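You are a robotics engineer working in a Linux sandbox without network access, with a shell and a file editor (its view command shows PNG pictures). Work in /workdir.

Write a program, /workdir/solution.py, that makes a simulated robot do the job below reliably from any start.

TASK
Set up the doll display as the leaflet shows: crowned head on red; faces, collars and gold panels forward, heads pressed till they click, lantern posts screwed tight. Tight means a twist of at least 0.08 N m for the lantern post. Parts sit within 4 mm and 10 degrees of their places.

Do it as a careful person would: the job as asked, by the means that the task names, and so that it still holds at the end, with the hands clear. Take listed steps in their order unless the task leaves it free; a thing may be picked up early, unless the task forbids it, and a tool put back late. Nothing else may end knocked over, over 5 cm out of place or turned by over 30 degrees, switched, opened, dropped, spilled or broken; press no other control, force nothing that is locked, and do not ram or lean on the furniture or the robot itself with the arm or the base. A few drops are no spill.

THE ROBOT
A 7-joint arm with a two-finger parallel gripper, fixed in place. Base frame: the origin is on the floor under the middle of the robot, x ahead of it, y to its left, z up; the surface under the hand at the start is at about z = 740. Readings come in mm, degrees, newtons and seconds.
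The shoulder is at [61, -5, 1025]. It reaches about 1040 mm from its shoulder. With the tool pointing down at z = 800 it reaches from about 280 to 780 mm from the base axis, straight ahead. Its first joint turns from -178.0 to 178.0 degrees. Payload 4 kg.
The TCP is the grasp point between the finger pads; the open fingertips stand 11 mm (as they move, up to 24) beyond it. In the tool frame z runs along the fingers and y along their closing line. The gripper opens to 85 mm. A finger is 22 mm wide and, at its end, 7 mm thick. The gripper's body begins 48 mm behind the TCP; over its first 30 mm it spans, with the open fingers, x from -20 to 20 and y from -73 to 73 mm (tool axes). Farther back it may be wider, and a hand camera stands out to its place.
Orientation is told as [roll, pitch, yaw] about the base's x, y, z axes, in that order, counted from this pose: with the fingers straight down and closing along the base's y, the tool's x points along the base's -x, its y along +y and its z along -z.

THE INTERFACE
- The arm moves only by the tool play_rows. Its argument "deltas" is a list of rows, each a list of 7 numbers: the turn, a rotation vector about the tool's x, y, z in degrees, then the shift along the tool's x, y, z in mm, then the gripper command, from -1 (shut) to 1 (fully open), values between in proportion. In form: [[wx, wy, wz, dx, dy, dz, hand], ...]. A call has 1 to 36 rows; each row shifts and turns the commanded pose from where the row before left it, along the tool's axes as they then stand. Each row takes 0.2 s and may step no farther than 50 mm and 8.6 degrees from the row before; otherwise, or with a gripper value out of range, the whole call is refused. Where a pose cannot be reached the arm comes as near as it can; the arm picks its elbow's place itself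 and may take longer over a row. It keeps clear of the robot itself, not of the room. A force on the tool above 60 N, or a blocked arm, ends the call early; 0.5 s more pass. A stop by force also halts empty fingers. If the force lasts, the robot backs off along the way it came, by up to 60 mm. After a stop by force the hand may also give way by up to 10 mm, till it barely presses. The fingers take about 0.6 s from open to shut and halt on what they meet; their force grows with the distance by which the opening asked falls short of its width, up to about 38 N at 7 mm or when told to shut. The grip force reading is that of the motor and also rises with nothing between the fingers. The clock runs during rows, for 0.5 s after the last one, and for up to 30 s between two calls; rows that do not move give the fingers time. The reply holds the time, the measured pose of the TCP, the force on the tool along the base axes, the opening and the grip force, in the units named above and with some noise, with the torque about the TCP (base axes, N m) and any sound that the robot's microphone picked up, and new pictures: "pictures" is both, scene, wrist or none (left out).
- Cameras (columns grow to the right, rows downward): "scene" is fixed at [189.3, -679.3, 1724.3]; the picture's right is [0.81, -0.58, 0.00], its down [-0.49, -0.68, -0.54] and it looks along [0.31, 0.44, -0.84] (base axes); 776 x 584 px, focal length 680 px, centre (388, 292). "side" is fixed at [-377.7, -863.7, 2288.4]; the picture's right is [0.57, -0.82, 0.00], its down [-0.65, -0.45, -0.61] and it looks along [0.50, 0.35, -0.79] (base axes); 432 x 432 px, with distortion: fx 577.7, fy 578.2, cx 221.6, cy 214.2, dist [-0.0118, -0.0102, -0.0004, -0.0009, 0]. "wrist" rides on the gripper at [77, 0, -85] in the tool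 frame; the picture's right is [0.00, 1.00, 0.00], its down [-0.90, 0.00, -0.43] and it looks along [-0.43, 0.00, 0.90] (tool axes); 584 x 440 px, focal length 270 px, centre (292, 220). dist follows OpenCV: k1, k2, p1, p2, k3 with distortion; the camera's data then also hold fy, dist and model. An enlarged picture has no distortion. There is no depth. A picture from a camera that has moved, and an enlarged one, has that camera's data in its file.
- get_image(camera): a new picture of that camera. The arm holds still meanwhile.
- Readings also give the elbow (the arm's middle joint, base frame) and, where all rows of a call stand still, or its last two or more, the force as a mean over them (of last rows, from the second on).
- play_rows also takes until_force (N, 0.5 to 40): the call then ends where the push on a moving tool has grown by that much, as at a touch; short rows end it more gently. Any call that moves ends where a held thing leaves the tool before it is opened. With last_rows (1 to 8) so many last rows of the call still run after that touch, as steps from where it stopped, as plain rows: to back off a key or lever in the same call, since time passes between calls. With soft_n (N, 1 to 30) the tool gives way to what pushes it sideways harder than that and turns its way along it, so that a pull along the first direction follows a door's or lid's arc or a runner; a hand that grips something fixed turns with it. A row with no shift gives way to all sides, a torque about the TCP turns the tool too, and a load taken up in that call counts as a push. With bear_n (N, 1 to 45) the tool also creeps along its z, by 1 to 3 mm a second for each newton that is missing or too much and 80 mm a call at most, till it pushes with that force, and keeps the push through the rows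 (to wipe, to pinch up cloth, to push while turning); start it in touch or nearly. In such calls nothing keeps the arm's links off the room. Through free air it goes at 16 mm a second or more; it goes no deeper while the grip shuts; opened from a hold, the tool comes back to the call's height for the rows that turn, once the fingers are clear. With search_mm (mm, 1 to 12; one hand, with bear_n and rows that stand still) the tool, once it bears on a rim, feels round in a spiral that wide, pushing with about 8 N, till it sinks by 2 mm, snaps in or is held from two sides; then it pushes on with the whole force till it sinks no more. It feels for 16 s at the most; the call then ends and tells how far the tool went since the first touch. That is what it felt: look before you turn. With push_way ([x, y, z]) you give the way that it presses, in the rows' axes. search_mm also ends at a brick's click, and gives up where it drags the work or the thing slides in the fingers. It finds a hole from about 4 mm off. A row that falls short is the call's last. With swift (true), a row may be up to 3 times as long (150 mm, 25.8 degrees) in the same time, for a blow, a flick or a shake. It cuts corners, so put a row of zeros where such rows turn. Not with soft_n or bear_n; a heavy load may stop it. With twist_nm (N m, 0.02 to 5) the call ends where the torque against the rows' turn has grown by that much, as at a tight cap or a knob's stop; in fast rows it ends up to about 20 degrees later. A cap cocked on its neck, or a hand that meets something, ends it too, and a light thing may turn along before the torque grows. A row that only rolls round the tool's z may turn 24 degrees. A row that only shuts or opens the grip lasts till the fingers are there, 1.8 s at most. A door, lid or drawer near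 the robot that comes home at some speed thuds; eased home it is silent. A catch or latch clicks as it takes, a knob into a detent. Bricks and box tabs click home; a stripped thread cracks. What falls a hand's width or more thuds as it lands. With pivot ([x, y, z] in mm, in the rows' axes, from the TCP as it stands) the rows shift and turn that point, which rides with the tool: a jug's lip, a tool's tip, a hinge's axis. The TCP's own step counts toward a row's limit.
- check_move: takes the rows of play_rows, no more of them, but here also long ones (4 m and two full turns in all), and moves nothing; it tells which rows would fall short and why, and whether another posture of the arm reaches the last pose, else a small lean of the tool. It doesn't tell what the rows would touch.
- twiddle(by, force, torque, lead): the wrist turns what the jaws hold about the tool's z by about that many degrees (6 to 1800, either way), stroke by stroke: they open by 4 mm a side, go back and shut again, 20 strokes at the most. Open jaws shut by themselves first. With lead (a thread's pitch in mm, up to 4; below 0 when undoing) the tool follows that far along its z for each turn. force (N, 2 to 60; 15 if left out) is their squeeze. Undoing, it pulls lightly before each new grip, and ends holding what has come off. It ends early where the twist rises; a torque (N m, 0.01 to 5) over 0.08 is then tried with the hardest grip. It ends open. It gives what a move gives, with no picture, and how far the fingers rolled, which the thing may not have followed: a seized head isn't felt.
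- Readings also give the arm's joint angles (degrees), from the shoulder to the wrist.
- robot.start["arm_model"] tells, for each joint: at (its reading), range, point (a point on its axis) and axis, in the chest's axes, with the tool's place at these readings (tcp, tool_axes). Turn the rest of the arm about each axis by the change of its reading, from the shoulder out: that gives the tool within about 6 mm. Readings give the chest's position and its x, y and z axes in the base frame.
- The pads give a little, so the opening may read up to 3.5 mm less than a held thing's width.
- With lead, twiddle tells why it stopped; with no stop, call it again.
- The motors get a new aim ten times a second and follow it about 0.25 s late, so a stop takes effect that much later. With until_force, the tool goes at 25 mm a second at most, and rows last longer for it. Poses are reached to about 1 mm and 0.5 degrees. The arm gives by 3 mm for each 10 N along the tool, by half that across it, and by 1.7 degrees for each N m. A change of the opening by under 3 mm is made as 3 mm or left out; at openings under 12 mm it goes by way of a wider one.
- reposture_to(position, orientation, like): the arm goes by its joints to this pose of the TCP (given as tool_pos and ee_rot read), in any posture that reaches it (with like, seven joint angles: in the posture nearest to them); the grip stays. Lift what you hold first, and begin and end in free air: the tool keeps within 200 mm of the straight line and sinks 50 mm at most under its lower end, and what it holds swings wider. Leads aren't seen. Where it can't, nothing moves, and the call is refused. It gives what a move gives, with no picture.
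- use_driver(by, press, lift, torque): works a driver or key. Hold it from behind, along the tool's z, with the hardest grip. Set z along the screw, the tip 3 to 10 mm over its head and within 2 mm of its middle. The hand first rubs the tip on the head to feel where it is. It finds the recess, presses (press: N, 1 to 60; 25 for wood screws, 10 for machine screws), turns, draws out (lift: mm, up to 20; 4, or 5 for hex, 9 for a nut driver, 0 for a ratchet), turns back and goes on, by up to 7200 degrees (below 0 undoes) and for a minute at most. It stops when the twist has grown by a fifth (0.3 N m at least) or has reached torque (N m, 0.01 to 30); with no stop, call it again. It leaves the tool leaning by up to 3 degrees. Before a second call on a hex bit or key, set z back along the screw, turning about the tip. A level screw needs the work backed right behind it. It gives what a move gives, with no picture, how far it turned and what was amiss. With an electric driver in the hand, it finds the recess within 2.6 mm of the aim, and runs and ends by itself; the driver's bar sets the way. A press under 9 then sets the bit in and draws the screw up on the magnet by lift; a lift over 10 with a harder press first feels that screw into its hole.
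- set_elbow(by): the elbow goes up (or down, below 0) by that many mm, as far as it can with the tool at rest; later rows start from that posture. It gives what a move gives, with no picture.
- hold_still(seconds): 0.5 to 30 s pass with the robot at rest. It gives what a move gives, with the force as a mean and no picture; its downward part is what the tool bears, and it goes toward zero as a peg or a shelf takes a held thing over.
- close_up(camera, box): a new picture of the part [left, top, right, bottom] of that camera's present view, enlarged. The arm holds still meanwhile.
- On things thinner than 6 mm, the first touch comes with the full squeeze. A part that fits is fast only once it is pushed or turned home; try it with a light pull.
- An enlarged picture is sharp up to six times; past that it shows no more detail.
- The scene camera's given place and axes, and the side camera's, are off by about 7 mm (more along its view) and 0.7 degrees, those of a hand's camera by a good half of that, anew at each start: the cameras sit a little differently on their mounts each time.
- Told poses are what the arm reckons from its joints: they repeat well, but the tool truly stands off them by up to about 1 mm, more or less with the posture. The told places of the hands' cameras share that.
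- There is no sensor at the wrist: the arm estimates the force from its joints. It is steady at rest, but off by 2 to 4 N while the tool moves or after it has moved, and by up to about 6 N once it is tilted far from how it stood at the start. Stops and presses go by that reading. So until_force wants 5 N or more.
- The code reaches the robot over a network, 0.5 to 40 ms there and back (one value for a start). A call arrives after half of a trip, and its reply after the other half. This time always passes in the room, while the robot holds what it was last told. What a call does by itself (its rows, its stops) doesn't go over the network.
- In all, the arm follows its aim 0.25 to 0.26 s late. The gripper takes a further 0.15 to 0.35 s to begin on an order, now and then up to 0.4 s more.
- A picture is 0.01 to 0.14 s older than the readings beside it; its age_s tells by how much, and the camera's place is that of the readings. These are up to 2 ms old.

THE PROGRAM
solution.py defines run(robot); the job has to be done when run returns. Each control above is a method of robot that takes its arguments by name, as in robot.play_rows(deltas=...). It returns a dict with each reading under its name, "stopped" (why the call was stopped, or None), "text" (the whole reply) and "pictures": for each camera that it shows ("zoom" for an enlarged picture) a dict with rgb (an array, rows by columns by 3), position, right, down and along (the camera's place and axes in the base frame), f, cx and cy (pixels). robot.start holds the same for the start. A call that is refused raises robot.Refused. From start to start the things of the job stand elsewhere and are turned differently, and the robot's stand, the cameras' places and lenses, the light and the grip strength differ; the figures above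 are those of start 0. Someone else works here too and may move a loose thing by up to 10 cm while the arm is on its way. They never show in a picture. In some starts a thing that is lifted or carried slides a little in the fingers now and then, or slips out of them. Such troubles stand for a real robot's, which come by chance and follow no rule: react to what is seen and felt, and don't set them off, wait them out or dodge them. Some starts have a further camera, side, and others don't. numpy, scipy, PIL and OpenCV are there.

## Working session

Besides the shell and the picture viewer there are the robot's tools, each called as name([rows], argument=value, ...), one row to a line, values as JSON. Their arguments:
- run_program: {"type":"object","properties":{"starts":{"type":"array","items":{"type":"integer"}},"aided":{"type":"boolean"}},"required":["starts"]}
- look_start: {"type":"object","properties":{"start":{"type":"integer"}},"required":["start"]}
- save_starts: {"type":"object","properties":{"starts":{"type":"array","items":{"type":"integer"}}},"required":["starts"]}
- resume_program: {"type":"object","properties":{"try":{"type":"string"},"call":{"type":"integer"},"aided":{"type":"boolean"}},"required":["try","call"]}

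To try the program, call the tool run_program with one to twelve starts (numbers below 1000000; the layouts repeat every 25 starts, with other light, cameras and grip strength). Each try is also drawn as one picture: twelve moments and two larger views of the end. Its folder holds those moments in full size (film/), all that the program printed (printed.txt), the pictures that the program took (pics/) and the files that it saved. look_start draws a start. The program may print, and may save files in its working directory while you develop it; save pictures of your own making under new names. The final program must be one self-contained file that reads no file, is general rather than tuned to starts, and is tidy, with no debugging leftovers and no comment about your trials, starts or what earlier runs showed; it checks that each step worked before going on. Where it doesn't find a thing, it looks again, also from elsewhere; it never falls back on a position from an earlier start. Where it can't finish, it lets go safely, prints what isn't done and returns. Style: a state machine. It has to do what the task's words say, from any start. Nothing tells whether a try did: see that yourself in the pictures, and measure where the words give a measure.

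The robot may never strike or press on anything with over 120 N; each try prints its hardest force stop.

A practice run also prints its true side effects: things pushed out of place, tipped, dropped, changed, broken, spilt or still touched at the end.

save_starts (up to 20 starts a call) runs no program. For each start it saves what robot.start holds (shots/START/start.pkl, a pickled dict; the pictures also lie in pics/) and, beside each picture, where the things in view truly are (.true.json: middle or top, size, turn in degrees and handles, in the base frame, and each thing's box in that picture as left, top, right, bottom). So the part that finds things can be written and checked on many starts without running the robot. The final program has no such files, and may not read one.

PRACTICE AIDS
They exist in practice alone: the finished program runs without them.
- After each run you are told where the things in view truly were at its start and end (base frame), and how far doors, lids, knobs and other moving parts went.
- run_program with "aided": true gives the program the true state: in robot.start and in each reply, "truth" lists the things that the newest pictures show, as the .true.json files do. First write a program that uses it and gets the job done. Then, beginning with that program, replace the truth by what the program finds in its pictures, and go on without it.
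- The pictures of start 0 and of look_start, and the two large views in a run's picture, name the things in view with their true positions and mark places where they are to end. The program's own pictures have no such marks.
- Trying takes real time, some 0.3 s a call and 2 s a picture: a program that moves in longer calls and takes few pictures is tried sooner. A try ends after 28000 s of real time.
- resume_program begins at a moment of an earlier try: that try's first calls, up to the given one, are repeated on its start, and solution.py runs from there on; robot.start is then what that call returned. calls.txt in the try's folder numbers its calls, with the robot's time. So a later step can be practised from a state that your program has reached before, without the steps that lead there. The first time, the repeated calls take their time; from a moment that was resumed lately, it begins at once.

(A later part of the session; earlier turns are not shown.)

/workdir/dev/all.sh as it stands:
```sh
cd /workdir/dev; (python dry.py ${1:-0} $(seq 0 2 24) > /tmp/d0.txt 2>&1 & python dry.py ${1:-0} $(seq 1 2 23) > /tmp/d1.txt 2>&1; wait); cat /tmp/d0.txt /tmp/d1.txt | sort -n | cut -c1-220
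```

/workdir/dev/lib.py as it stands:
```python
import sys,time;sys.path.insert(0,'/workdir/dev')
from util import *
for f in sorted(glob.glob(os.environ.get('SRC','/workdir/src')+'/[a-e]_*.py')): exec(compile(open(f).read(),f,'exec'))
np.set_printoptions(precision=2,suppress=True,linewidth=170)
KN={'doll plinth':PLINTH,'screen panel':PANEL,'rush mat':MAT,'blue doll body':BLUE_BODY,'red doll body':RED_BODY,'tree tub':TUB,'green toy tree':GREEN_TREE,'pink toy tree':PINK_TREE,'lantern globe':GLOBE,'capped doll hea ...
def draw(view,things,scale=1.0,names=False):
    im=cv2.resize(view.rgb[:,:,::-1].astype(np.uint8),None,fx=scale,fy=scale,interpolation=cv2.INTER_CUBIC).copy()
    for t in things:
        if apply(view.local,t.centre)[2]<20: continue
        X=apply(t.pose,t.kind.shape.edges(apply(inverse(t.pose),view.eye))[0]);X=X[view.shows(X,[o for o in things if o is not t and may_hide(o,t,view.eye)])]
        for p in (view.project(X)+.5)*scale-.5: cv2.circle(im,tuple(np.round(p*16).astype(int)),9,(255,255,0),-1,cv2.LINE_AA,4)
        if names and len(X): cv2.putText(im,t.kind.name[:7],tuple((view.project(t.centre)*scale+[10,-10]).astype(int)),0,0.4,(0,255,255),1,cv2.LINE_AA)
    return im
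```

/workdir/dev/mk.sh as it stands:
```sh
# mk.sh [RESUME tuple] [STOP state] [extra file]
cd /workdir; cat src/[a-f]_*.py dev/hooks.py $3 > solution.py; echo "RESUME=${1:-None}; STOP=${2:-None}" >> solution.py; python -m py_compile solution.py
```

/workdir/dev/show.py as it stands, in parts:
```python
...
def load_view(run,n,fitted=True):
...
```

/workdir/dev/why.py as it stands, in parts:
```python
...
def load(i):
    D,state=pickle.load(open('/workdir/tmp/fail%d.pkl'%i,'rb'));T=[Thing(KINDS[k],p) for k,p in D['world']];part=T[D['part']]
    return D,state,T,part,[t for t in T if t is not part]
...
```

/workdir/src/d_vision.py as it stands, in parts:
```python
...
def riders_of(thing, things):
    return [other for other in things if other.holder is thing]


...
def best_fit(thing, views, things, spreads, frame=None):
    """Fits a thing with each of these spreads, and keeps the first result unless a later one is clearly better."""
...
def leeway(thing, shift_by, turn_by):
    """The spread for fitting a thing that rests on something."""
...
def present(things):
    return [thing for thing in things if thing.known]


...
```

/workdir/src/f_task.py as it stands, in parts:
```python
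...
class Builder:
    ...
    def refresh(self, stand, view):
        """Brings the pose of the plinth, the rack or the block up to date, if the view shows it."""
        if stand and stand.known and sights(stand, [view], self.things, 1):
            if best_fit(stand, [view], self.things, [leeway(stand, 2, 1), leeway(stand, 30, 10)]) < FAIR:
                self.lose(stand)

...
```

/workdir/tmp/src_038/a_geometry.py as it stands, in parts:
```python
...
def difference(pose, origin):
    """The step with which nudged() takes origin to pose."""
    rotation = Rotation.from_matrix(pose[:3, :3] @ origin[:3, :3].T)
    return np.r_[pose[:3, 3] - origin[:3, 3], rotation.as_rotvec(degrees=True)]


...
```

```bash
cd /workdir/dev; cat > t_rack2.py <<'EOF'
from show import *
# refit of the rack as refresh() does it, on views where the rack was refitted
import glob
for run in sys.argv[1:]:
    F=pickle.load(open('/workdir/runs/%s/v/fits.pkl'%run,'rb'))
    for i,name,before,after in F:
        if name=='rack':
            v,T=load_view(run,i,False);rack=T[1];rack.pose=before
            q=best_fit(rack,[v],present(T),[leeway(rack,2,1),leeway(rack,30,10)])
            print(run,i,'riders',len(riders_of(rack,present(T))),'q %.2f'%q,'old',difference(after,before)[[0,1,5]],'new',difference(rack.pose,before)[[0,1,5]])
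EOF
python t_rack2.py 039_start502 038_start238 039_start513 039_start521; python t_survey.py 038_start226 038_start238 038_start243 038_start245
```

```text
039_start502 37 riders 3 q 0.56 old [-0.43  0.14  0.11] new [-0.47  0.07  0.06]
039_start502 55 riders 3 q 0.53 old [ 0.47 -0.04 -0.16] new [0.59 0.85 0.3 ]
039_start502 76 riders 2 q 0.67 old [-0.62 -0.39 -0.22] new [-0.53 -0.4  -0.23]
039_start502 94 riders 2 q 0.66 old [ 0.77  1.16 -0.05] new [ 0.33 -0.03  0.08]
039_start502 113 riders 1 q 0.77 old [-0.73 -0.5  -0.09] new [-0.67 -0.61 -0.08]
039_start502 236 riders 0 q 0.73 old [-11.53  -0.4    0.79] new [-0.12 -3.89  0.03]
039_start502 239 riders 0 q 0.70 old [-0.06 -0.17 -0.18] new [ 4.25 -1.53 -0.26]
039_start502 264 riders 0 q 0.70 old [ 0.08  0.24 -0.2 ] new [ 3.24 -0.81 -0.17]
039_start502 289 riders 0 q 0.69 old [ 0.01  0.02 -0.16] new [ 3.45 -1.14 -0.14]
039_start502 351 riders 0 q 0.70 old [ 0.    0.   -0.12] new [ 3.7  -1.22 -0.17]
039_start502 375 riders 0 q 0.72 old [ 0.08  0.23 -0.13] new [ 3.32 -1.04  0.15]
038_start238 426 riders 3 q 0.58 old [ 0.88 -0.48  0.11] new [ 0.95 -0.48  0.09]
038_start238 447 riders 2 q 0.68 old [-0.09  0.51  0.34] new [-0.03  0.43  0.42]
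038_start238 470 riders 1 q 0.75 old [-0.05  0.09  0.18] new [0.07 0.   0.32]
038_start238 839 riders 0 q 0.72 old [-16.83   3.82   0.4 ] new [-0.65 -1.44 -0.09]
038_start238 848 riders 0 q 0.04 old [ -0.46 -11.88  -0.88] new [ 0.  0. -0.]
038_start238 864 riders 0 q 0.03 old [ -0.31 -11.58  -0.86] new [ 0.  0. -0.]
039_start513 38 riders 3 q 0.55 old [ 0.9   0.42 -0.09] new [0.97 0.45 0.02]
039_start513 56 riders 3 q 0.57 old [0.   0.17 0.17] new [-0.04  0.12  0.21]
039_start513 72 riders 3 q 0.59 old [-0.12  0.14  0.01] new [-0.02  0.56  0.05]
039_start513 92 riders 2 q 0.68 old [0.23 0.3  0.16] new [0.34 0.28 0.17]
039_start513 109 riders 2 q 0.67 old [0.05 0.07 0.1 ] new [0.12 0.05 0.05]
039_start513 131 riders 1 q 0.71 old [-0.09  0.16 -0.25] new [ 0.03 -0.99  0.15]
039_start513 147 riders 1 q 0.77 old [-0.25  0.13 -0.21] new [ 0.04 -0.04  0.04]
039_start521 38 riders 3 q 0.64 old [ 1.05 -0.08 -0.06] new [ 1.02 -0.06 -0.06]
039_start521 313 riders 2 q 0.56 old [0.03 0.34 0.36] new [-0.01  0.32  0.36]
039_start521 322 riders 3 q 0.61 old [-1.88  5.27  0.56] new [-1.87  5.17  0.66]
039_start521 325 riders 3 q 0.64 old [0.02 0.78 0.15] new [-0.01  0.76  0.13]
039_start521 416 riders 2 q 0.71 old [-0.25  0.6   0.46] new [-0.16  0.68  0.45]
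039_start521 433 riders 2 q 0.70 old [-0.05 -1.76  0.06] new [-0.01 -1.76  0.07]
039_start521 499 riders 1 q 0.71 old [-0.81  1.56 -0.54] new [-0.73  1.6  -0.6 ]
039_start521 508 riders 2 q 0.69 old [ 1.06 -3.67  0.09] new [ 1.11 -3.63  0.05]
039_start521 511 riders 2 q 0.68 old [-0.39  0.16 -0.19] new [-0.22  0.07 -0.07]
039_start521 531 riders 1 q 0.77 old [-0.12 -0.75 -0.  ] new [-0.01 -0.83  0.07]
038_start226 cpu 14 []
038_start238 cpu 15 []
038_start243 cpu 14 []
038_start245 cpu 14 []
```

```bash
cd /workdir/dev; python show.py 039_start502 3 0.9 236 239 264 038_start238 839 848 864
```

```text
(no output)
```

View /tmp/s.png

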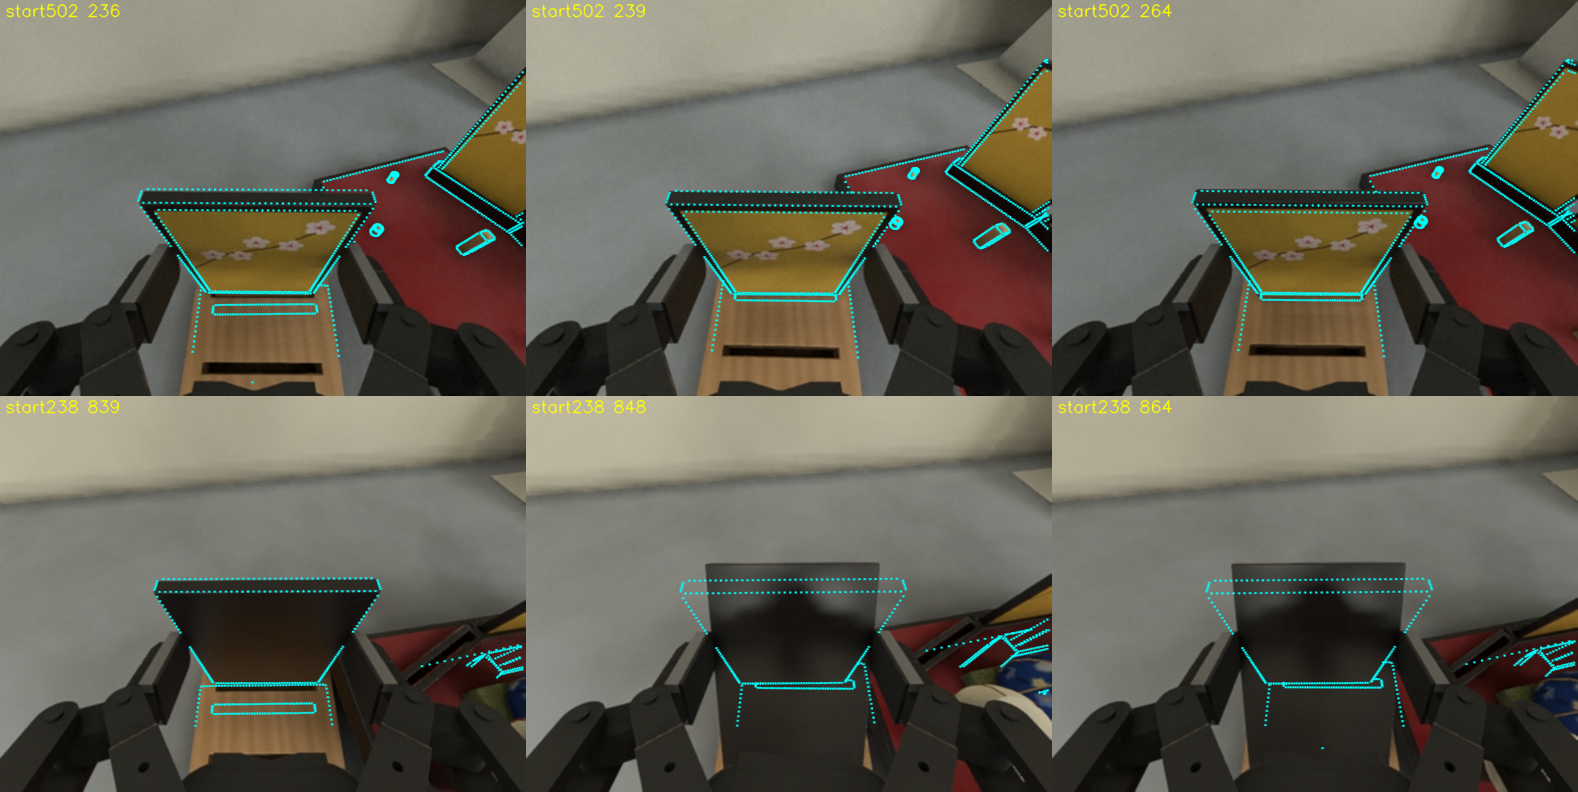

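```bash
cd /workdir; bash dev/mk.sh None None dev/inject4.py; bash dev/all.sh 2>&1 | tail -32; bash dev/mk.sh None None dev/inject4.py
```

```text
0 ok sim 576 cpu 6 least 2.1 grip lantern post | park  post 91; lean 5 x2; lean 4 front 42@-32 42@34 41@1 47@0 41@0 43@-54
1 ok sim 524 cpu 5 least 1.3 press crowned head | lean 5 x3 front 42@-21 42@-29 47@0 41@0 43@0 43@-42
2 ok sim 599 cpu 9 least 1.6 insert green tree | park  head 90; lean 5 x3 front 41@3 41@7 40@2 41@0 36@0 40@17
3 ok sim 565 cpu 5 least 2.1 grip lantern post | lean 5 x3 front 42@-31 42@34 41@1 47@0 41@0 43@-53
4 FAIL sim 404 cpu 8 least 2.0 grip lantern post | park  post 91; !plan crowned head: there is no room to grasp it front 41@-22
5 ok sim 537 cpu 5 least 2.7 grip lantern post | lean 5 x3 front 42@-24 41@-8 47@-2 41@-4 43@-3 43@-46
6 ok sim 616 cpu 6 least 1.9 grip blue body | park  post 91; lean 5 x2; lean 4 front 40@7 40@-4 40@2 40@2 41@0 40@8
7 ok sim 622 cpu 9 least 2.1 grip lantern post | park  post 91; park  head block x2; lean 5w; lean 5 x2 front 40@5 40@1 41@-3 43@-2 41@-1 40@2
8 ok sim 553 cpu 5 least 0.6 press capped head | lean 5 x3 front 42@32 42@23 47@1 41@3 43@2 43@45
9 ok sim 547 cpu 6 least 3.0 grip capped head | park  post 91; park  head block; lean 5w; lean 5 x2 front 41@-1 41@-4 43@1 40@-2 40@-1 41@-3
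10 ok sim 560 cpu 7 least 1.9 grip capped head | park  head 90; lean 5 x3 front 42@-19 41@-2 47@0 41@0 43@1 43@-40
11 ok sim 571 cpu 8 least 3.0 grip lantern post | park  post 91; park  head 90; lean 5 x3 front 42@-36 42@30 41@-2 47@0 41@-2 43@53
12 ok sim 615 cpu 7 least 1.8 press capped head | park  post 91; park  head 90; lean 5 x3 front 41@-32 42@35 41@1 47@0 41@2 41@-36
13 ok sim 543 cpu 5 least 2.4 grip lantern post | lean 5 x3 front 41@-35 42@32 41@0 47@0 41@-1 41@37
14 ok sim 658 cpu 6 least -0.1 insert mat | park mat 0; park  head block; lean 5 x3 front 40@20 40@9 40@-4 40@3 41@14 40@21
15 ok sim 594 cpu 5 least 2.7 grip lantern post | lean 5w; lean 5 x2 front 40@0 40@-3 39@0 43@3 41@2 40@-1
16 ok sim 552 cpu 6 least 3.0 grip lantern post | park  head 90; lean 5 x3 front 42@-31 42@35 41@2 47@0 41@1 43@-53
17 ok sim 545 cpu 5 least 2.9 grip lantern post | lean 4; lean 5 x2 front 41@-22 42@-29 47@0 41@-1 43@0 41@-26
18 ok sim 505 cpu 5 least 2.1 grip lantern post | lean 5w; lean 5; lean 4 front 41@36 41@28 41@-4 41@5 43@3 41@31
19 ok sim 658 cpu 10 least 1.7 grip capped head | park  post 91; park  head 90; lean 5 x3 front 40@3 40@0 48@0 43@0 42@0 40@2
20 ok sim 592 cpu 9 least 2.1 grip lantern post | park  post 91 x2; lean 5 x3 front 41@36 41@27 48@-1 48@1 43@4 41@32
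21 ok sim 618 cpu 7 least 1.6 grip capped head | park  post 91; lean 5 x3 front 41@-3 40@1 36@0 40@-2 40@-3 40@3
22 ok sim 610 cpu 9 least 1.8 grip crowned head | pluck; park  post 91; park  head 90; lean 5 x3 front 41@-31 41@36 41@2 47@0 41@2 41@-35
23 ok sim 563 cpu 6 least 2.1 grip lantern post | park  post 91; lean 5w; lean 5 x2 front 42@-26 42@-34 48@2 48@-1 43@-4 43@-48
24 ok sim 691 cpu 9 least 1.2 grip crowned head | park  head 90; lean 5 x2; lean 4 front 40@78 40@-79 16@-9 12@0 16@9 40@94
```

run_program(starts=[527,531,532,538,539,546,549,528], aided=true)

```text
start 527: the program ran to its end; ended at 405 s after 265 calls; force stops 0; side effects: none; picture: runs/040_start527/film.png
truly, at the start (base frame, mm): doll plinth middle [595.0, 244.0, 768.0], turned 179.0 degrees; screen panel middle [563.0, 456.0, 806.0], turned -109.0 degrees; screen panel middle [610.0, 440.0, 806.0], turned -109.0 degrees; screen panel middle [658.0, 424.0, 806.0], turned -109.0 degrees; rush mat middle [367.0, 215.0, 747.0], turned -6.0 degrees; blue doll body middle [373.0, 325.0, 761.0], turned 78.0 degrees; tree tub middle [378.0, 16.0, 753.0], turned -103.0 degrees; green toy tree middle [528.0, 94.0, 775.0], turned 115.0 degrees; lantern globe middle [408.0, -68.0, 757.0], turned 133.0 degrees; rush mat middle [461.0, 563.0, 747.0], turned -40.0 degrees; red doll body middle [437.0, 425.0, 761.0], turned -9.0 degrees; tree tub middle [415.0, -298.0, 753.0], turned 137.0 degrees; pink toy tree middle [453.0, 9.0, 775.0], turned -34.0 degrees; lantern globe middle [434.0, -181.0, 757.0], turned 45.0 degrees; capped doll head middle [512.0, 26.0, 754.0], turned 51.0 degrees; lantern post middle [609.0, -202.0, 752.0], turned -91.0 degrees
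truly, at the end (base frame, mm): doll plinth middle [595.0, 244.0, 768.0], turned 179.0 degrees; screen panel middle [590.0, 222.0, 791.0], turned 88.0 degrees; screen panel middle [592.0, 169.0, 827.0], turned 179.0 degrees; screen panel middle [682.0, 186.0, 826.0], turned -162.0 degrees; rush mat middle [367.0, 215.0, 747.0], turned -6.0 degrees; blue doll body middle [373.0, 325.0, 761.0], turned 78.0 degrees; tree tub middle [378.0, 16.0, 753.0], turned -103.0 degrees; green toy tree middle [528.0, 94.0, 775.0], turned 115.0 degrees; lantern globe middle [408.0, -68.0, 757.0], turned 133.0 degrees; rush mat middle [461.0, 563.0, 747.0], turned -40.0 degrees; red doll body middle [437.0, 425.0, 761.0], turned -9.0 degrees; tree tub middle [415.0, -298.0, 753.0], turned 137.0 degrees; pink toy tree middle [453.0, 9.0, 775.0], turned -34.0 degrees; lantern globe middle [434.0, -181.0, 757.0], turned 45.0 degrees; capped doll head middle [512.0, 26.0, 754.0], turned 51.0 degrees; lantern post middle [609.0, -202.0, 752.0], turned -91.0 degrees
screen panel: it slipped out of the fingers
screen panel: it slipped out of the fingers
screen panel: it slipped out of the fingers
screen panel: there is no room to grasp it
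screen panel: there is no room to grasp it
screen panel: there is no room to grasp it
screen panel: there is no room to grasp it
screen panel: there is no room to grasp it
screen panel: there is no room to grasp it
screen panel: there is no room to grasp it
screen panel: there is no room to grasp it
screen panel: there is no room to grasp it
Not done: screen panel

start 531: the program ran to its end; ended at 546 s after 379 calls; force stops 0; side effects: hd head0 on the floor; picture: runs/040_start531/film.png
truly, at the start (base frame, mm): doll plinth middle [695.0, 178.0, 768.0], turned -168.0 degrees; screen panel middle [537.0, 401.0, 806.0], turned -87.0 degrees; screen panel middle [587.0, 403.0, 806.0], turned -87.0 degrees; screen panel middle [637.0, 405.0, 806.0], turned -87.0 degrees; rush mat middle [811.0, 412.0, 747.0], turned 119.0 degrees; blue doll body middle [696.0, 512.0, 761.0], turned 177.0 degrees; tree tub middle [570.0, -257.0, 753.0], turned 17.0 degrees; green toy tree middle [678.0, -251.0, 775.0], turned 96.0 degrees; lantern globe middle [438.0, -86.0, 757.0], turned -128.0 degrees; rush mat middle [429.0, 468.0, 747.0], turned 28.0 degrees; red doll body middle [648.0, 0.0, 761.0], turned -155.0 degrees; tree tub middle [518.0, -102.0, 753.0], turned -129.0 degrees; pink toy tree middle [385.0, 70.0, 775.0], turned -177.0 degrees; lantern globe middle [470.0, -322.0, 757.0], turned -151.0 degrees; capped doll head middle [482.0, 18.0, 754.0], turned 67.0 degrees; lantern post middle [504.0, -216.0, 752.0], turned -83.0 degrees
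truly, at the end (base frame, mm): doll plinth middle [695.0, 178.0, 768.0], turned -168.0 degrees; screen panel middle [620.0, 105.0, 826.0], turned 172.0 degrees; screen panel middle [709.0, 108.0, 826.0], turned -168.0 degrees; screen panel middle [792.0, 142.0, 826.0], turned -148.0 degrees; rush mat middle [811.0, 412.0, 747.0], turned 119.0 degrees; blue doll body middle [696.0, 512.0, 761.0], turned 177.0 degrees; tree tub middle [570.0, -257.0, 753.0], turned 17.0 degrees; green toy tree middle [678.0, -251.0, 775.0], turned 96.0 degrees; lantern globe middle [438.0, -86.0, 757.0], turned -128.0 degrees; rush mat middle [429.0, 468.0, 747.0], turned 28.0 degrees; red doll body middle [648.0, 0.0, 761.0], turned -155.0 degrees; tree tub middle [518.0, -102.0, 753.0], turned -129.0 degrees; pink toy tree middle [385.0, 70.0, 775.0], turned -177.0 degrees; lantern globe middle [470.0, -322.0, 757.0], turned -151.0 degrees; capped doll head middle [568.0, -62.0, 14.0], turned -87.0 degrees; lantern post middle [504.0, -216.0, 752.0], turned -83.0 degrees
screen panel: it slipped out of the fingers
screen panel: it slipped out of the fingers
screen panel: it slipped out of the fingers
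the capped head has been moved
screen panel: it slipped out of the fingers
The display is set up.

start 532: the program ran to its end; ended at 1144 s after 810 calls; force stops 0; side effects: none; picture: runs/040_start532/film.png
truly, at the start (base frame, mm): doll plinth middle [645.0, 107.0, 768.0], turned -17.0 degrees; screen panel middle [591.0, 338.0, 806.0], turned -96.0 degrees; screen panel middle [641.0, 332.0, 806.0], turned -96.0 degrees; screen panel middle [690.0, 327.0, 806.0], turned -96.0 degrees; rush mat middle [435.0, 346.0, 747.0], turned 16.0 degrees; blue doll body middle [582.0, 501.0, 761.0], turned -59.0 degrees; tree tub middle [545.0, -374.0, 753.0], turned -61.0 degrees; green toy tree middle [647.0, -319.0, 775.0], turned 115.0 degrees; lantern globe middle [732.0, -325.0, 757.0], turned 14.0 degrees; rush mat middle [467.0, 472.0, 747.0], turned 70.0 degrees; red doll body middle [407.0, 218.0, 761.0], turned -15.0 degrees; tree tub middle [422.0, -338.0, 753.0], turned -125.0 degrees; pink toy tree middle [428.0, -110.0, 775.0], turned 153.0 degrees; lantern globe middle [421.0, -211.0, 757.0], turned 178.0 degrees; capped doll head middle [730.0, -244.0, 754.0], turned 91.0 degrees; lantern post middle [517.0, -221.0, 752.0], turned -127.0 degrees
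truly, at the end (base frame, mm): doll plinth middle [645.0, 107.0, 768.0], turned -17.0 degrees; screen panel middle [614.0, 230.0, 807.0], turned -92.0 degrees; screen panel middle [668.0, 179.0, 827.0], turned -17.0 degrees; screen panel middle [746.0, 135.0, 826.0], turned -38.0 degrees; rush mat middle [435.0, 346.0, 747.0], turned 16.0 degrees; blue doll body middle [582.0, 501.0, 761.0], turned -59.0 degrees; tree tub middle [545.0, -374.0, 753.0], turned -61.0 degrees; green toy tree middle [647.0, -319.0, 775.0], turned 115.0 degrees; lantern globe middle [732.0, -325.0, 757.0], turned 14.0 degrees; rush mat middle [467.0, 472.0, 747.0], turned 70.0 degrees; red doll body middle [407.0, 218.0, 761.0], turned -15.0 degrees; tree tub middle [422.0, -338.0, 753.0], turned -125.0 degrees; pink toy tree middle [428.0, -110.0, 775.0], turned 153.0 degrees; lantern globe middle [421.0, -211.0, 757.0], turned 178.0 degrees; capped doll head middle [730.0, -244.0, 754.0], turned 91.0 degrees; lantern post middle [517.0, -221.0, 752.0], turned -127.0 degrees
screen panel: it slipped out of the fingers
screen panel: it slipped out of the fingers
screen panel: it slipped out of the fingers
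screen panel: it or the plinth was not found
screen panel: it or the plinth was not found
screen panel: it or the plinth was not found
screen panel: it or the plinth was not found
screen panel: it or the plinth was not found
screen panel: it or the plinth was not found
screen panel: it or the plinth was not found
screen panel: it or the plinth was not found
screen panel: it or the plinth was not found
Not done: screen panel

start 538: the program ran to its end; ended at 551 s after 330 calls; force stops 0; side effects: none; picture: runs/040_start538/film.png
truly, at the start (base frame, mm): doll plinth middle [613.0, 33.0, 768.0], turned -86.0 degrees; screen panel middle [593.0, 286.0, 806.0], turned -98.0 degrees; screen panel middle [643.0, 278.0, 806.0], turned -98.0 degrees; screen panel middle [692.0, 271.0, 806.0], turned -98.0 degrees; rush mat middle [509.0, 305.0, 747.0], turned 52.0 degrees; blue doll body middle [670.0, 397.0, 761.0], turned 143.0 degrees; tree tub middle [379.0, -120.0, 753.0], turned -79.0 degrees; green toy tree middle [500.0, -408.0, 775.0], turned 178.0 degrees; lantern globe middle [408.0, -199.0, 757.0], turned 90.0 degrees; rush mat middle [540.0, 417.0, 747.0], turned -27.0 degrees; red doll body middle [463.0, 203.0, 761.0], turned -3.0 degrees; tree tub middle [461.0, 54.0, 753.0], turned 124.0 degrees; pink toy tree middle [511.0, -313.0, 775.0], turned 4.0 degrees; lantern globe middle [719.0, -400.0, 757.0], turned 73.0 degrees; capped doll head middle [725.0, -325.0, 754.0], turned 149.0 degrees; lantern post middle [475.0, -218.0, 752.0], turned 62.0 degrees
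truly, at the end (base frame, mm): doll plinth middle [613.0, 33.0, 768.0], turned -86.0 degrees; screen panel middle [593.0, 286.0, 806.0], turned -98.0 degrees; screen panel middle [641.0, 279.0, 807.0], turned -98.0 degrees; screen panel middle [442.0, 480.0, 743.0], turned 102.0 degrees; rush mat middle [509.0, 305.0, 747.0], turned 52.0 degrees; blue doll body middle [670.0, 397.0, 761.0], turned 143.0 degrees; tree tub middle [379.0, -120.0, 753.0], turned -79.0 degrees; green toy tree middle [500.0, -408.0, 775.0], turned 178.0 degrees; lantern globe middle [408.0, -199.0, 757.0], turned 90.0 degrees; rush mat middle [540.0, 417.0, 747.0], turned -27.0 degrees; red doll body middle [463.0, 203.0, 761.0], turned -3.0 degrees; tree tub middle [461.0, 54.0, 753.0], turned 124.0 degrees; pink toy tree middle [511.0, -313.0, 775.0], turned 4.0 degrees; lantern globe middle [719.0, -400.0, 757.0], turned 73.0 degrees; capped doll head middle [725.0, -325.0, 754.0], turned 149.0 degrees; lantern post middle [475.0, -218.0, 752.0], turned 62.0 degrees
screen panel: it slipped out of the fingers
the screen panel has been moved
Not done: screen panel, screen panel, screen panel

start 539: the program ran to its end; ended at 422 s after 268 calls; force stops 0; side effects: none; picture: runs/040_start539/film.png
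truly, at the start (base frame, mm): doll plinth middle [734.0, 67.0, 768.0], turned 168.0 degrees; screen panel middle [584.0, 313.0, 806.0], turned -78.0 degrees; screen panel middle [633.0, 323.0, 806.0], turned -78.0 degrees; screen panel middle [682.0, 333.0, 806.0], turned -78.0 degrees; rush mat middle [426.0, 153.0, 747.0], turned -150.0 degrees; blue doll body middle [413.0, 35.0, 761.0], turned -165.0 degrees; tree tub middle [465.0, -229.0, 753.0], turned -5.0 degrees; green toy tree middle [470.0, -295.0, 775.0], turned 32.0 degrees; lantern globe middle [593.0, -294.0, 757.0], turned -60.0 degrees; rush mat middle [777.0, 380.0, 747.0], turned 88.0 degrees; red doll body middle [458.0, 409.0, 761.0], turned 76.0 degrees; tree tub middle [672.0, -315.0, 753.0], turned 59.0 degrees; pink toy tree middle [516.0, -157.0, 775.0], turned -155.0 degrees; lantern globe middle [392.0, -84.0, 757.0], turned -118.0 degrees; capped doll head middle [773.0, -141.0, 754.0], turned 108.0 degrees; lantern post middle [541.0, -397.0, 752.0], turned 163.0 degrees
truly, at the end (base frame, mm): doll plinth middle [734.0, 67.0, 768.0], turned 168.0 degrees; screen panel middle [636.0, 30.0, 826.0], turned 148.0 degrees; screen panel middle [718.0, -7.0, 827.0], turned 168.0 degrees; screen panel middle [808.0, -5.0, 826.0], turned -172.0 degrees; rush mat middle [426.0, 152.0, 747.0], turned -150.0 degrees; blue doll body middle [413.0, 35.0, 761.0], turned -165.0 degrees; tree tub middle [465.0, -229.0, 753.0], turned -5.0 degrees; green toy tree middle [470.0, -295.0, 775.0], turned 32.0 degrees; lantern globe middle [593.0, -294.0, 757.0], turned -60.0 degrees; rush mat middle [777.0, 380.0, 747.0], turned 88.0 degrees; red doll body middle [458.0, 409.0, 761.0], turned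 76.0 degrees; tree tub middle [672.0, -315.0, 753.0], turned 59.0 degrees; pink toy tree middle [516.0, -157.0, 775.0], turned -155.0 degrees; lantern globe middle [392.0, -84.0, 757.0], turned -118.0 degrees; capped doll head middle [773.0, -141.0, 754.0], turned 108.0 degrees; lantern post middle [541.0, -397.0, 752.0], turned 163.0 degrees
screen panel: it slipped out of the fingers
screen panel: it slipped out of the fingers
screen panel: it slipped out of the fingers
the screen panel has been moved
The display is set up.

start 546: the program ran to its end; ended at 651 s after 417 calls; force stops 0; side effects: none; picture: runs/040_start546/film.png
truly, at the start (base frame, mm): doll plinth middle [764.0, 40.0, 768.0], turned -156.0 degrees; screen panel middle [519.0, 271.0, 806.0], turned -76.0 degrees; screen panel middle [567.0, 283.0, 806.0], turned -76.0 degrees; screen panel middle [616.0, 295.0, 806.0], turned -76.0 degrees; rush mat middle [741.0, 242.0, 747.0], turned 135.0 degrees; blue doll body middle [403.0, 291.0, 761.0], turned -11.0 degrees; tree tub middle [543.0, 113.0, 753.0], turned -83.0 degrees; green toy tree middle [746.0, -168.0, 775.0], turned 25.0 degrees; lantern globe middle [526.0, -33.0, 757.0], turned -60.0 degrees; rush mat middle [478.0, 419.0, 747.0], turned -61.0 degrees; red doll body middle [426.0, 110.0, 761.0], turned 160.0 degrees; tree tub middle [534.0, -111.0, 753.0], turned 4.0 degrees; pink toy tree middle [602.0, -166.0, 775.0], turned -60.0 degrees; lantern globe middle [427.0, -26.0, 757.0], turned -32.0 degrees; capped doll head middle [484.0, -184.0, 754.0], turned -47.0 degrees; lantern post middle [532.0, -281.0, 752.0], turned 30.0 degrees
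truly, at the end (base frame, mm): doll plinth middle [764.0, 40.0, 768.0], turned -156.0 degrees; screen panel middle [705.0, -46.0, 826.0], turned -176.0 degrees; screen panel middle [793.0, -26.0, 826.0], turned -156.0 degrees; screen panel middle [867.0, 24.0, 826.0], turned -136.0 degrees; rush mat middle [741.0, 242.0, 747.0], turned 135.0 degrees; blue doll body middle [403.0, 291.0, 761.0], turned -11.0 degrees; tree tub middle [543.0, 113.0, 753.0], turned -83.0 degrees; green toy tree middle [746.0, -168.0, 775.0], turned 25.0 degrees; lantern globe middle [526.0, -33.0, 757.0], turned -60.0 degrees; rush mat middle [478.0, 419.0, 747.0], turned -61.0 degrees; red doll body middle [426.0, 110.0, 761.0], turned 160.0 degrees; tree tub middle [534.0, -111.0, 753.0], turned 4.0 degrees; pink toy tree middle [602.0, -166.0, 775.0], turned -60.0 degrees; lantern globe middle [427.0, -26.0, 757.0], turned -32.0 degrees; capped doll head middle [484.0, -184.0, 754.0], turned -47.0 degrees; lantern post middle [532.0, -281.0, 752.0], turned 30.0 degrees
screen panel: it slipped out of the fingers
screen panel: it slipped out of the fingers
the screen panel has been moved
screen panel: it slipped out of the fingers
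the screen panel has been moved
The display is set up.

start 549: the program ran to its end; ended at 610 s after 406 calls; force stops 0; side effects: none; picture: runs/040_start549/film.png
truly, at the start (base frame, mm): doll plinth middle [774.0, -9.0, 768.0], turned 89.0 degrees; screen panel middle [586.0, 249.0, 806.0], turned -92.0 degrees; screen panel middle [636.0, 247.0, 806.0], turned -92.0 degrees; screen panel middle [685.0, 245.0, 806.0], turned -92.0 degrees; rush mat middle [547.0, 120.0, 747.0], turned 6.0 degrees; blue doll body middle [478.0, 35.0, 761.0], turned 169.0 degrees; tree tub middle [736.0, -467.0, 753.0], turned 2.0 degrees; green toy tree middle [472.0, -312.0, 775.0], turned 37.0 degrees; lantern globe middle [626.0, 66.0, 757.0], turned -92.0 degrees; rush mat middle [477.0, 204.0, 747.0], turned -43.0 degrees; red doll body middle [545.0, -47.0, 761.0], turned 13.0 degrees; tree tub middle [438.0, -121.0, 753.0], turned 163.0 degrees; pink toy tree middle [631.0, -11.0, 775.0], turned 71.0 degrees; lantern globe middle [536.0, -131.0, 757.0], turned -116.0 degrees; capped doll head middle [632.0, -157.0, 754.0], turned -119.0 degrees; lantern post middle [553.0, -243.0, 752.0], turned -81.0 degrees
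truly, at the end (base frame, mm): doll plinth middle [774.0, -9.0, 768.0], turned 89.0 degrees; screen panel middle [713.0, -97.0, 827.0], turned 109.0 degrees; screen panel middle [705.0, -7.0, 827.0], turned 89.0 degrees; screen panel middle [720.0, 80.0, 826.0], turned 69.0 degrees; rush mat middle [547.0, 120.0, 747.0], turned 6.0 degrees; blue doll body middle [474.0, 33.0, 761.0], turned 178.0 degrees; tree tub middle [736.0, -467.0, 753.0], turned 2.0 degrees; green toy tree middle [472.0, -312.0, 775.0], turned 37.0 degrees; lantern globe middle [626.0, 66.0, 757.0], turned -92.0 degrees; rush mat middle [477.0, 204.0, 747.0], turned -43.0 degrees; red doll body middle [545.0, -47.0, 761.0], turned 13.0 degrees; tree tub middle [438.0, -121.0, 753.0], turned 163.0 degrees; pink toy tree middle [631.0, -11.0, 775.0], turned 71.0 degrees; lantern globe middle [536.0, -131.0, 757.0], turned -116.0 degrees; capped doll head middle [632.0, -157.0, 754.0], turned -119.0 degrees; lantern post middle [553.0, -243.0, 752.0], turned -81.0 degrees
screen panel: it slipped out of the fingers
screen panel: it slipped out of the fingers
screen panel: it slipped out of the fingers
screen panel: it did not go into its place
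screen panel: it did not go into its place
screen panel: it did not go into its place
The display is set up.

start 528: the program ran to its end; ended at 483 s after 279 calls; force stops 0; side effects: none; picture: runs/040_start528/film.png
truly, at the start (base frame, mm): doll plinth middle [412.0, 379.0, 768.0], turned -44.0 degrees; screen panel middle [199.0, 545.0, 806.0], turned -23.0 degrees; screen panel middle [218.0, 591.0, 806.0], turned -23.0 degrees; screen panel middle [237.0, 637.0, 806.0], turned -23.0 degrees; rush mat middle [538.0, 615.0, 747.0], turned 108.0 degrees; blue doll body middle [254.0, 310.0, 761.0], turned 166.0 degrees; tree tub middle [604.0, -41.0, 753.0], turned 4.0 degrees; green toy tree middle [709.0, 116.0, 775.0], turned 100.0 degrees; lantern globe middle [494.0, 37.0, 757.0], turned -153.0 degrees; rush mat middle [57.0, 557.0, 747.0], turned 45.0 degrees; red doll body middle [185.0, 404.0, 761.0], turned 122.0 degrees; tree tub middle [336.0, 141.0, 753.0], turned 73.0 degrees; pink toy tree middle [646.0, 338.0, 775.0], turned -167.0 degrees; lantern globe middle [285.0, 218.0, 757.0], turned -78.0 degrees; capped doll head middle [509.0, 183.0, 754.0], turned 111.0 degrees; lantern post middle [401.0, 195.0, 752.0], turned 163.0 degrees
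truly, at the end (base frame, mm): doll plinth middle [412.0, 378.0, 768.0], turned -44.0 degrees; screen panel middle [515.0, 358.0, 826.0], turned -64.0 degrees; screen panel middle [462.0, 430.0, 826.0], turned -44.0 degrees; screen panel middle [388.0, 479.0, 826.0], turned -24.0 degrees; rush mat middle [538.0, 615.0, 747.0], turned 108.0 degrees; blue doll body middle [254.0, 310.0, 761.0], turned 166.0 degrees; tree tub middle [604.0, -41.0, 753.0], turned 4.0 degrees; green toy tree middle [709.0, 116.0, 775.0], turned 100.0 degrees; lantern globe middle [494.0, 37.0, 757.0], turned -153.0 degrees; rush mat middle [57.0, 557.0, 747.0], turned 45.0 degrees; red doll body middle [185.0, 404.0, 761.0], turned 122.0 degrees; tree tub middle [336.0, 141.0, 753.0], turned 73.0 degrees; pink toy tree middle [702.0, 308.0, 755.0], turned -22.0 degrees; lantern globe middle [285.0, 218.0, 757.0], turned -78.0 degrees; capped doll head middle [509.0, 183.0, 754.0], turned 111.0 degrees; lantern post middle [401.0, 195.0, 752.0], turned 163.0 degrees
screen panel: it slipped out of the fingers
screen panel: it slipped out of the fingers
screen panel: it slipped out of the fingers
the screen panel has been moved
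the pink tree has been moved
The display is set up.
```

```bash
cd /workdir; grep -v "^ *[0-9]* *[0-9]*     " runs/040_start538/log.txt | cut -c1-170 | sed -n 1,90p
```

```text
  36    77   lost [] askew [] cpu 23.0 mount [-1.  -1.1 -0.7 -0.7  0.1  0.1]
  36    77 == choose 
  36    77 == plan screen panel
  36    77   plan plinth w 5.8 gaps (27.8, 27.8) cost 0.7 tilt 7 8 cpu 0.0
  36    77 == approach screen panel
  39    82   best_fit rack q=0.57 view [39] moved [-0.3  1.1  0.   0.   0.   0.3]
  40    82   pinpoint screen panel q=0.84 view [40] moved [0.3 0.1 0.  0.  0.  0.3]
  40    82 == grip screen panel
  44    87   INJECT drop at lift 31
  47    92   !! Trouble('it slipped out of the fingers') 
  47    92 == recover screen panel
  48    93 == search screen panel
  55   100   fit_slotted screen panel q=0.19 view [51, 53, 55] moved [ 4.7 -1.3 -2.3  5.2 -7.3  0.3]
  55   100   fit_slotted screen panel q=0.21 view [51, 53, 55] moved [ 1.9  1.4 -2.7  9.1 -2.9 -0. ]
  55   100   fit_slotted screen panel q=0.11 view [51, 53, 55] moved [ 2.  -7.7 -4.6 -2.5  2.6 -0.4]
  55   100   fit_slotted screen panel q=0.1 view [51, 53, 55] moved [-1.5 -0.8 -0.  -1.8  4.7 -0.3]
  55   100   fit_slotted screen panel q=0.22 view [51, 53, 55] moved [  0.6   7.2 -11.4  -0.6  -0.3  -0.7]
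  55   100   fit_slotted screen panel q=0.17 view [51, 53, 55] moved [-5.   0.7  0.4 -0.   4.1 -0.5]
  55   100   fit_slotted screen panel q=0.11 view [51, 53, 55] moved [ -3.1 -11.8  -8.7  -7.    0.2   0.3]
  55   100   fit_slotted screen panel q=0.14 view [51, 53, 55] moved [-1.6  0.6  0.1  0.3  1.5  0.4]
  64   112   found screen panel [664.9 276.  822.1] lean 156 hd -7 askew [58, 61, 64]
  64   112   pinpoint screen panel q=0.71 view [58, 61, 64] moved [ 2.9 -1.9  1.2 -1.3 -1.6  0.4]
  64   112   lost [] askew ['screen panel'] cpu 8.9 mount [-1.  -1.1 -0.7 -0.7  0.1  0.1]
  64   112 == choose 
  64   112 == plan screen panel
  64   112   plan pluck Grip(height=np.float64(66.14062500000003), width=np.float64(81.84397939305387), depths=(np.float64(9.0),), yaws=(), pitches=(0, 135), cants=(0,), 
  64   112 == approach screen panel
  67   119   fit screen panel q=0.92 view [67] moved [-0.4  0.6 -0.1  0.2  0.3  0. ]
  67   119 == grip screen panel
  72   126 == plan screen panel
  72   126   plan table w 81.84397939305387 gaps (85.0, 85.0) cost 4.8 tilt 13 37 cpu 0.1
  72   126 == carry screen panel
  75   131   fit_held screen panel q=0.93 view [75] moved [ 0.9 -3.2  3.2  2.6  0.1 -0.7]
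  75   131 == insert screen panel
  78   136 == release screen panel
  80   139 == plan screen panel
  80   139   plan plinth w 5.8 gaps (27.8, 27.8) cost 4.1 tilt 37 38 cpu 0.0
  80   139 == approach screen panel
  82   145 == search screen panel
  91   156   fit_slotted screen panel q=0.0 view [86, 88, 91] moved [ 0. -0.  0.  0.  0. -0.]
  91   156   fit_slotted screen panel q=0.0 view [86, 88, 91] moved [ 0. -0.  0.  0.  0. -0.]
  91   156   fit_slotted screen panel q=0.0 view [86, 88, 91] moved [ 0.  0. -0. -0.  0. -0.]
  91   156   fit_slotted screen panel q=0.0 view [86, 88, 91] moved [ 0.  0. -0. -0.  0. -0.]
  91   156   fit_slotted screen panel q=0.0 view [86, 88, 91] moved [ 0.  0. -0. -0.  0. -0.]
  91   156   fit_slotted screen panel q=0.0 view [86, 88, 91] moved [ 0.  0. -0. -0.  0. -0.]
  91   156   fit_slotted screen panel q=0.0 view [86, 88, 91] moved [ 0.  0. -0. -0.  0. -0.]
  91   156   fit_slotted screen panel q=0.0 view [86, 88, 91] moved [ 0.  0. -0. -0.  0. -0.]
  91   156   found screen panel [620.3 666.6 742.7] lean 90 hd -90  [86, 88, 91]
 101   168   found screen panel [620.1 667.  742.6] lean 90 hd 90  [94, 97, 101]
 101   168   pinpoint screen panel q=0.89 view [94, 97, 101] moved [ 0. -0. -0. -0.  0.  0.]
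 101   168   lost [] askew [] cpu 7.1 mount [-1.  -1.1 -0.7 -0.7  0.1  0.1]
 101   168 == choose 
 101   168   INJECT drag
 101   168 == drag screen panel
 101   168   drag from [620.1 667.  742.6] 90 to [461.2 512.  742.6] 72 tilt 30
 105   183 == search screen panel
 112   191   fit_slotted screen panel q=0.0 view [108, 110, 112] moved [ 0. -0.  0.  0.  0. -0.]
 112   191   fit_slotted screen panel q=0.0 view [108, 110, 112] moved [ 0. -0.  0.  0.  0. -0.]
 112   191   fit_slotted screen panel q=0.01 view [108, 110, 112] moved [-1.8  4.6  4.6  6.9  2.8 -0.2]
 112   191   fit_slotted screen panel q=0.01 view [108, 110, 112] moved [-1.9  4.5  3.4  5.3  2.4 -0.2]
 112   191   fit_slotted screen panel q=0.0 view [108, 110, 112] moved [ 0.  0. -0. -0.  0. -0.]
 112   191   fit_slotted screen panel q=0.04 view [108, 110, 112] moved [-0.4 -0.8 -4.6  6.9  0.2 -0. ]
 112   191   fit_slotted screen panel q=0.0 view [108, 110, 112] moved [ 0.  0. -0. -0.  0. -0.]
 112   191   fit_slotted screen panel q=0.0 view [108, 110, 112] moved [ 0.  0. -0. -0.  0. -0.]
 112   191   found screen panel [462.  510.2 742.6] lean 90 hd 72  [108, 110, 112]
 121   203   found screen panel [462.2 510.3 742.7] lean 90 hd -108  [115, 118, 121]
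 121   203   pinpoint screen panel q=0.88 view [115, 118, 121] moved [-0.   0.  -0.1  0.  -0.  -0. ]
 121   203   lost [] askew [] cpu 6.6 mount [-1.  -1.1 -0.7 -0.7  0.1  0.1]
 121   203 == choose 
 121   203 == plan screen panel
 121   203 == drag screen panel
 121   203   drag from [462.2 510.3 742.6] 72 to [442.3 424.8 742.6] 91 tilt 0
 125   216 == search screen panel
 132   223   fit_slotted screen panel q=0.0 view [128, 130, 132] moved [ 0. -0.  0.  0.  0. -0.]
 132   223   fit_slotted screen panel q=0.0 view [128, 130, 132] moved [ 0. -0.  0.  0.  0. -0.]
 132   223   fit_slotted screen panel q=0.0 view [128, 130, 132] moved [ 0.  0. -0. -0.  0. -0.]
 132   223   fit_slotted screen panel q=0.0 view [128, 130, 132] moved [ 0.  0. -0. -0.  0. -0.]
 132   223   fit_slotted screen panel q=0.0 view [128, 130, 132] moved [ 0.  0. -0. -0.  0. -0.]
 132   223   fit_slotted screen panel q=0.0 view [128, 130, 132] moved [ 0.  0. -0. -0.  0. -0.]
 132   223   fit_slotted screen panel q=0.0 view [128, 130, 132] moved [ 0.  0. -0. -0.  0. -0.]
 132   223   fit_slotted screen panel q=0.0 view [128, 130, 132] moved [ 0.  0. -0. -0.  0. -0.]
 132   223   found screen panel [441.7 426.9 742.5] lean 90 hd -92  [128, 130, 132]
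 141   234   found screen panel [441.5 427.  742.6] lean 90 hd -92  [135, 138, 141]
 141   234   pinpoint screen panel q=0.86 view [135, 138, 141] moved [ 0. -0. -0.  0. -0.  0.]
 141   234   lost [] askew [] cpu 8.2 mount [-1.  -1.1 -0.7 -0.7  0.1  0.1]
 141   234 == choose 
 141   234 == plan screen panel
 141   234   plan table w 81.7 gaps (85.0, 85.0) cost 16.7 tilt 30 60 cpu 0.1
 141   234 == approach screen panel
 143   243   best_fit screen panel q=0.94 view [143] moved [ 0.3 -0.2 -0.2  0.1 -0.  -0. ]
```

```bash
cd /workdir; grep -v "^ *[0-9]* *[0-9]*     " runs/040_start538/log.txt | grep -v fit_slotted | cut -c1-150 | sed -n '62,190p' | grep -v "== \(choose\|plan\|approach\|carry\|release\)" | awk 'NR>8' | head -90
```

```text
 166   291 == search screen panel
 173   299   found screen panel [478.2 538.8 742.6] lean 90 hd 178  [169, 171, 173]
 183   310   found screen panel [478.2 539.  742.6] lean 90 hd -2  [177, 180, 183]
 183   310   pinpoint screen panel q=0.85 view [177, 180, 183] moved [ 0.   0.  -0.1 -0.  -0.1 -0. ]
 183   310   lost [] askew [] cpu 6.2 mount [-1.  -1.1 -0.7 -0.7  0.1  0.1]
 183   310 == drag screen panel
 183   310   drag from [478.2 539.  742.5] -2 to [470.8 505.9 742.5] 4 tilt 0
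 187   322 == search screen panel
 194   330   found screen panel [471.7 508.1 742.6] lean 90 hd 8  [190, 192, 194]
 203   342   found screen panel [471.7 508.  742.9] lean 90 hd 8  [197, 200, 203]
 203   342   pinpoint screen panel q=0.87 view [197, 200, 203] moved [ 0.  -0.   0.1 -0.   0.  -0. ]
 203   342   lost [] askew [] cpu 7.1 mount [-1.  -1.1 -0.7 -0.7  0.1  0.1]
 203   342 == drag screen panel
 203   342   drag from [471.7 508.  742.9] 8 to [464.5 510.3 742.9] 14 tilt 0
 207   354 == search screen panel
 214   362   found screen panel [467.6 509.8 742.6] lean 90 hd 10  [210, 212, 214]
 223   374   found screen panel [467.5 510.1 742.6] lean 90 hd 10  [217, 220, 223]
 223   374   pinpoint screen panel q=0.87 view [217, 220, 223] moved [ 0.  -0.   0.  -0.   0.1  0. ]
 223   374   lost [] askew [] cpu 7.8 mount [-1.  -1.1 -0.7 -0.7  0.1  0.1]
 223   374 == drag screen panel
 223   374   drag from [467.5 510.  742.6] 10 to [466.6 517.9 742.6] -11 tilt 0
 227   387 == search screen panel
 234   394   found screen panel [466.9 517.5 742.7] lean 90 hd -174  [230, 232, 234]
 244   406   found screen panel [466.5 517.6 743. ] lean 90 hd 6  [238, 241, 244]
 244   406   pinpoint screen panel q=0.85 view [238, 241, 244] moved [-0.1  0.  -0.1  0.  -0.1 -0. ]
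 244   406   lost [] askew [] cpu 6.5 mount [-1.  -1.1 -0.7 -0.7  0.1  0.1]
 244   406 == drag screen panel
 244   406   drag from [466.5 517.6 743. ] 6 to [440.  492.2 743. ] 23 tilt 0
 248   418 == search screen panel
 255   426   found screen panel [444.  494.6 742.6] lean 90 hd -162  [251, 253, 255]
 264   436   found screen panel [444.  494.7 743. ] lean 90 hd 18  [258, 261, 264]
 264   436   pinpoint screen panel q=0.85 view [258, 261, 264] moved [ 0. -0.  0. -0.  0.  0.]
 264   436   lost [] askew [] cpu 6.1 mount [-1.  -1.1 -0.7 -0.7  0.1  0.1]
 264   436   plan table w 81.7 gaps (85.0, 85.0) cost 11.4 tilt 15 15 cpu 0.3
 267   446   best_fit screen panel q=0.91 view [267] moved [ 0.  -0.5 -0.6  0.  -0.1  0. ]
 268   446   pinpoint screen panel q=0.92 view [268] moved [-0.  -0.  -0.2  0.1 -0.2  0.1]
 268   446 == grip screen panel
 275   456   fit_held screen panel q=0.91 view [275] moved [-1.5 -0.6  4.9 -0.3 -3.3 -0.3]
 275   456 == insert screen panel
 280   463   plan table w 81.7 gaps (85.0, 85.0) cost 16.5 tilt 30 60 cpu 0.1
 283   470   best_fit screen panel q=0.7 view [283] moved [ 0.6 -0.2 -0.1  0.1 -0.   0.1]
 284   470   pinpoint screen panel q=0.73 view [284] moved [ 0.3  0.3 -0.2 -0.1  0.  -0.1]
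 284   470 == grip screen panel
 293   485   fit_held screen panel q=0.89 view [293] moved [-0.4 -0.5  0.6  0.2 -0.   0. ]
 293   485 == insert screen panel
 298   492   plan plinth w 5.8 gaps (27.8, 27.8) cost 3.9 tilt 38 37 cpu 0.0
 302   500   pinpoint screen panel q=0.09 view [302] moved [ 1.7  0.  -0.   0.  -0.   8.4]
 302   500   pinpoint screen panel q=0.76 view [302] moved [ 1.1  0.   0.   0.  -0.   0.5]
 302   500   pinpoint screen panel q=0.31 view [302] moved [ 0.1 -0.   0.  -0.  -0.   0.2]
 302   500 == drag screen panel
 302   500   drag from [687.9 578.7 742.9] 90 to [533.  560.3 742.9] 87 tilt 30
 307   515 == search screen panel
 315   525   found screen panel [555.7 579.5 742.6] lean 90 hd -2  [311, 313, 315]
 325   536   found screen panel [555.7 579.6 742.7] lean 90 hd -2  [319, 322, 325]
 325   536   pinpoint screen panel q=0.86 view [319, 322, 325] moved [ 0. -0.  0.  0.  0.  0.]
 325   536   lost [] askew [] cpu 6.9 mount [-1.  -1.1 -0.7 -0.7  0.1  0.1]
 325   536 == drag screen panel
 325   536   drag from [555.8 579.6 742.6] -2 to [441.6 478.8 742.6] 13 tilt 20
 329   550 == give_up screen panel
 330   551 == report screen panel
 330   551 end real 621 cpu 108
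```

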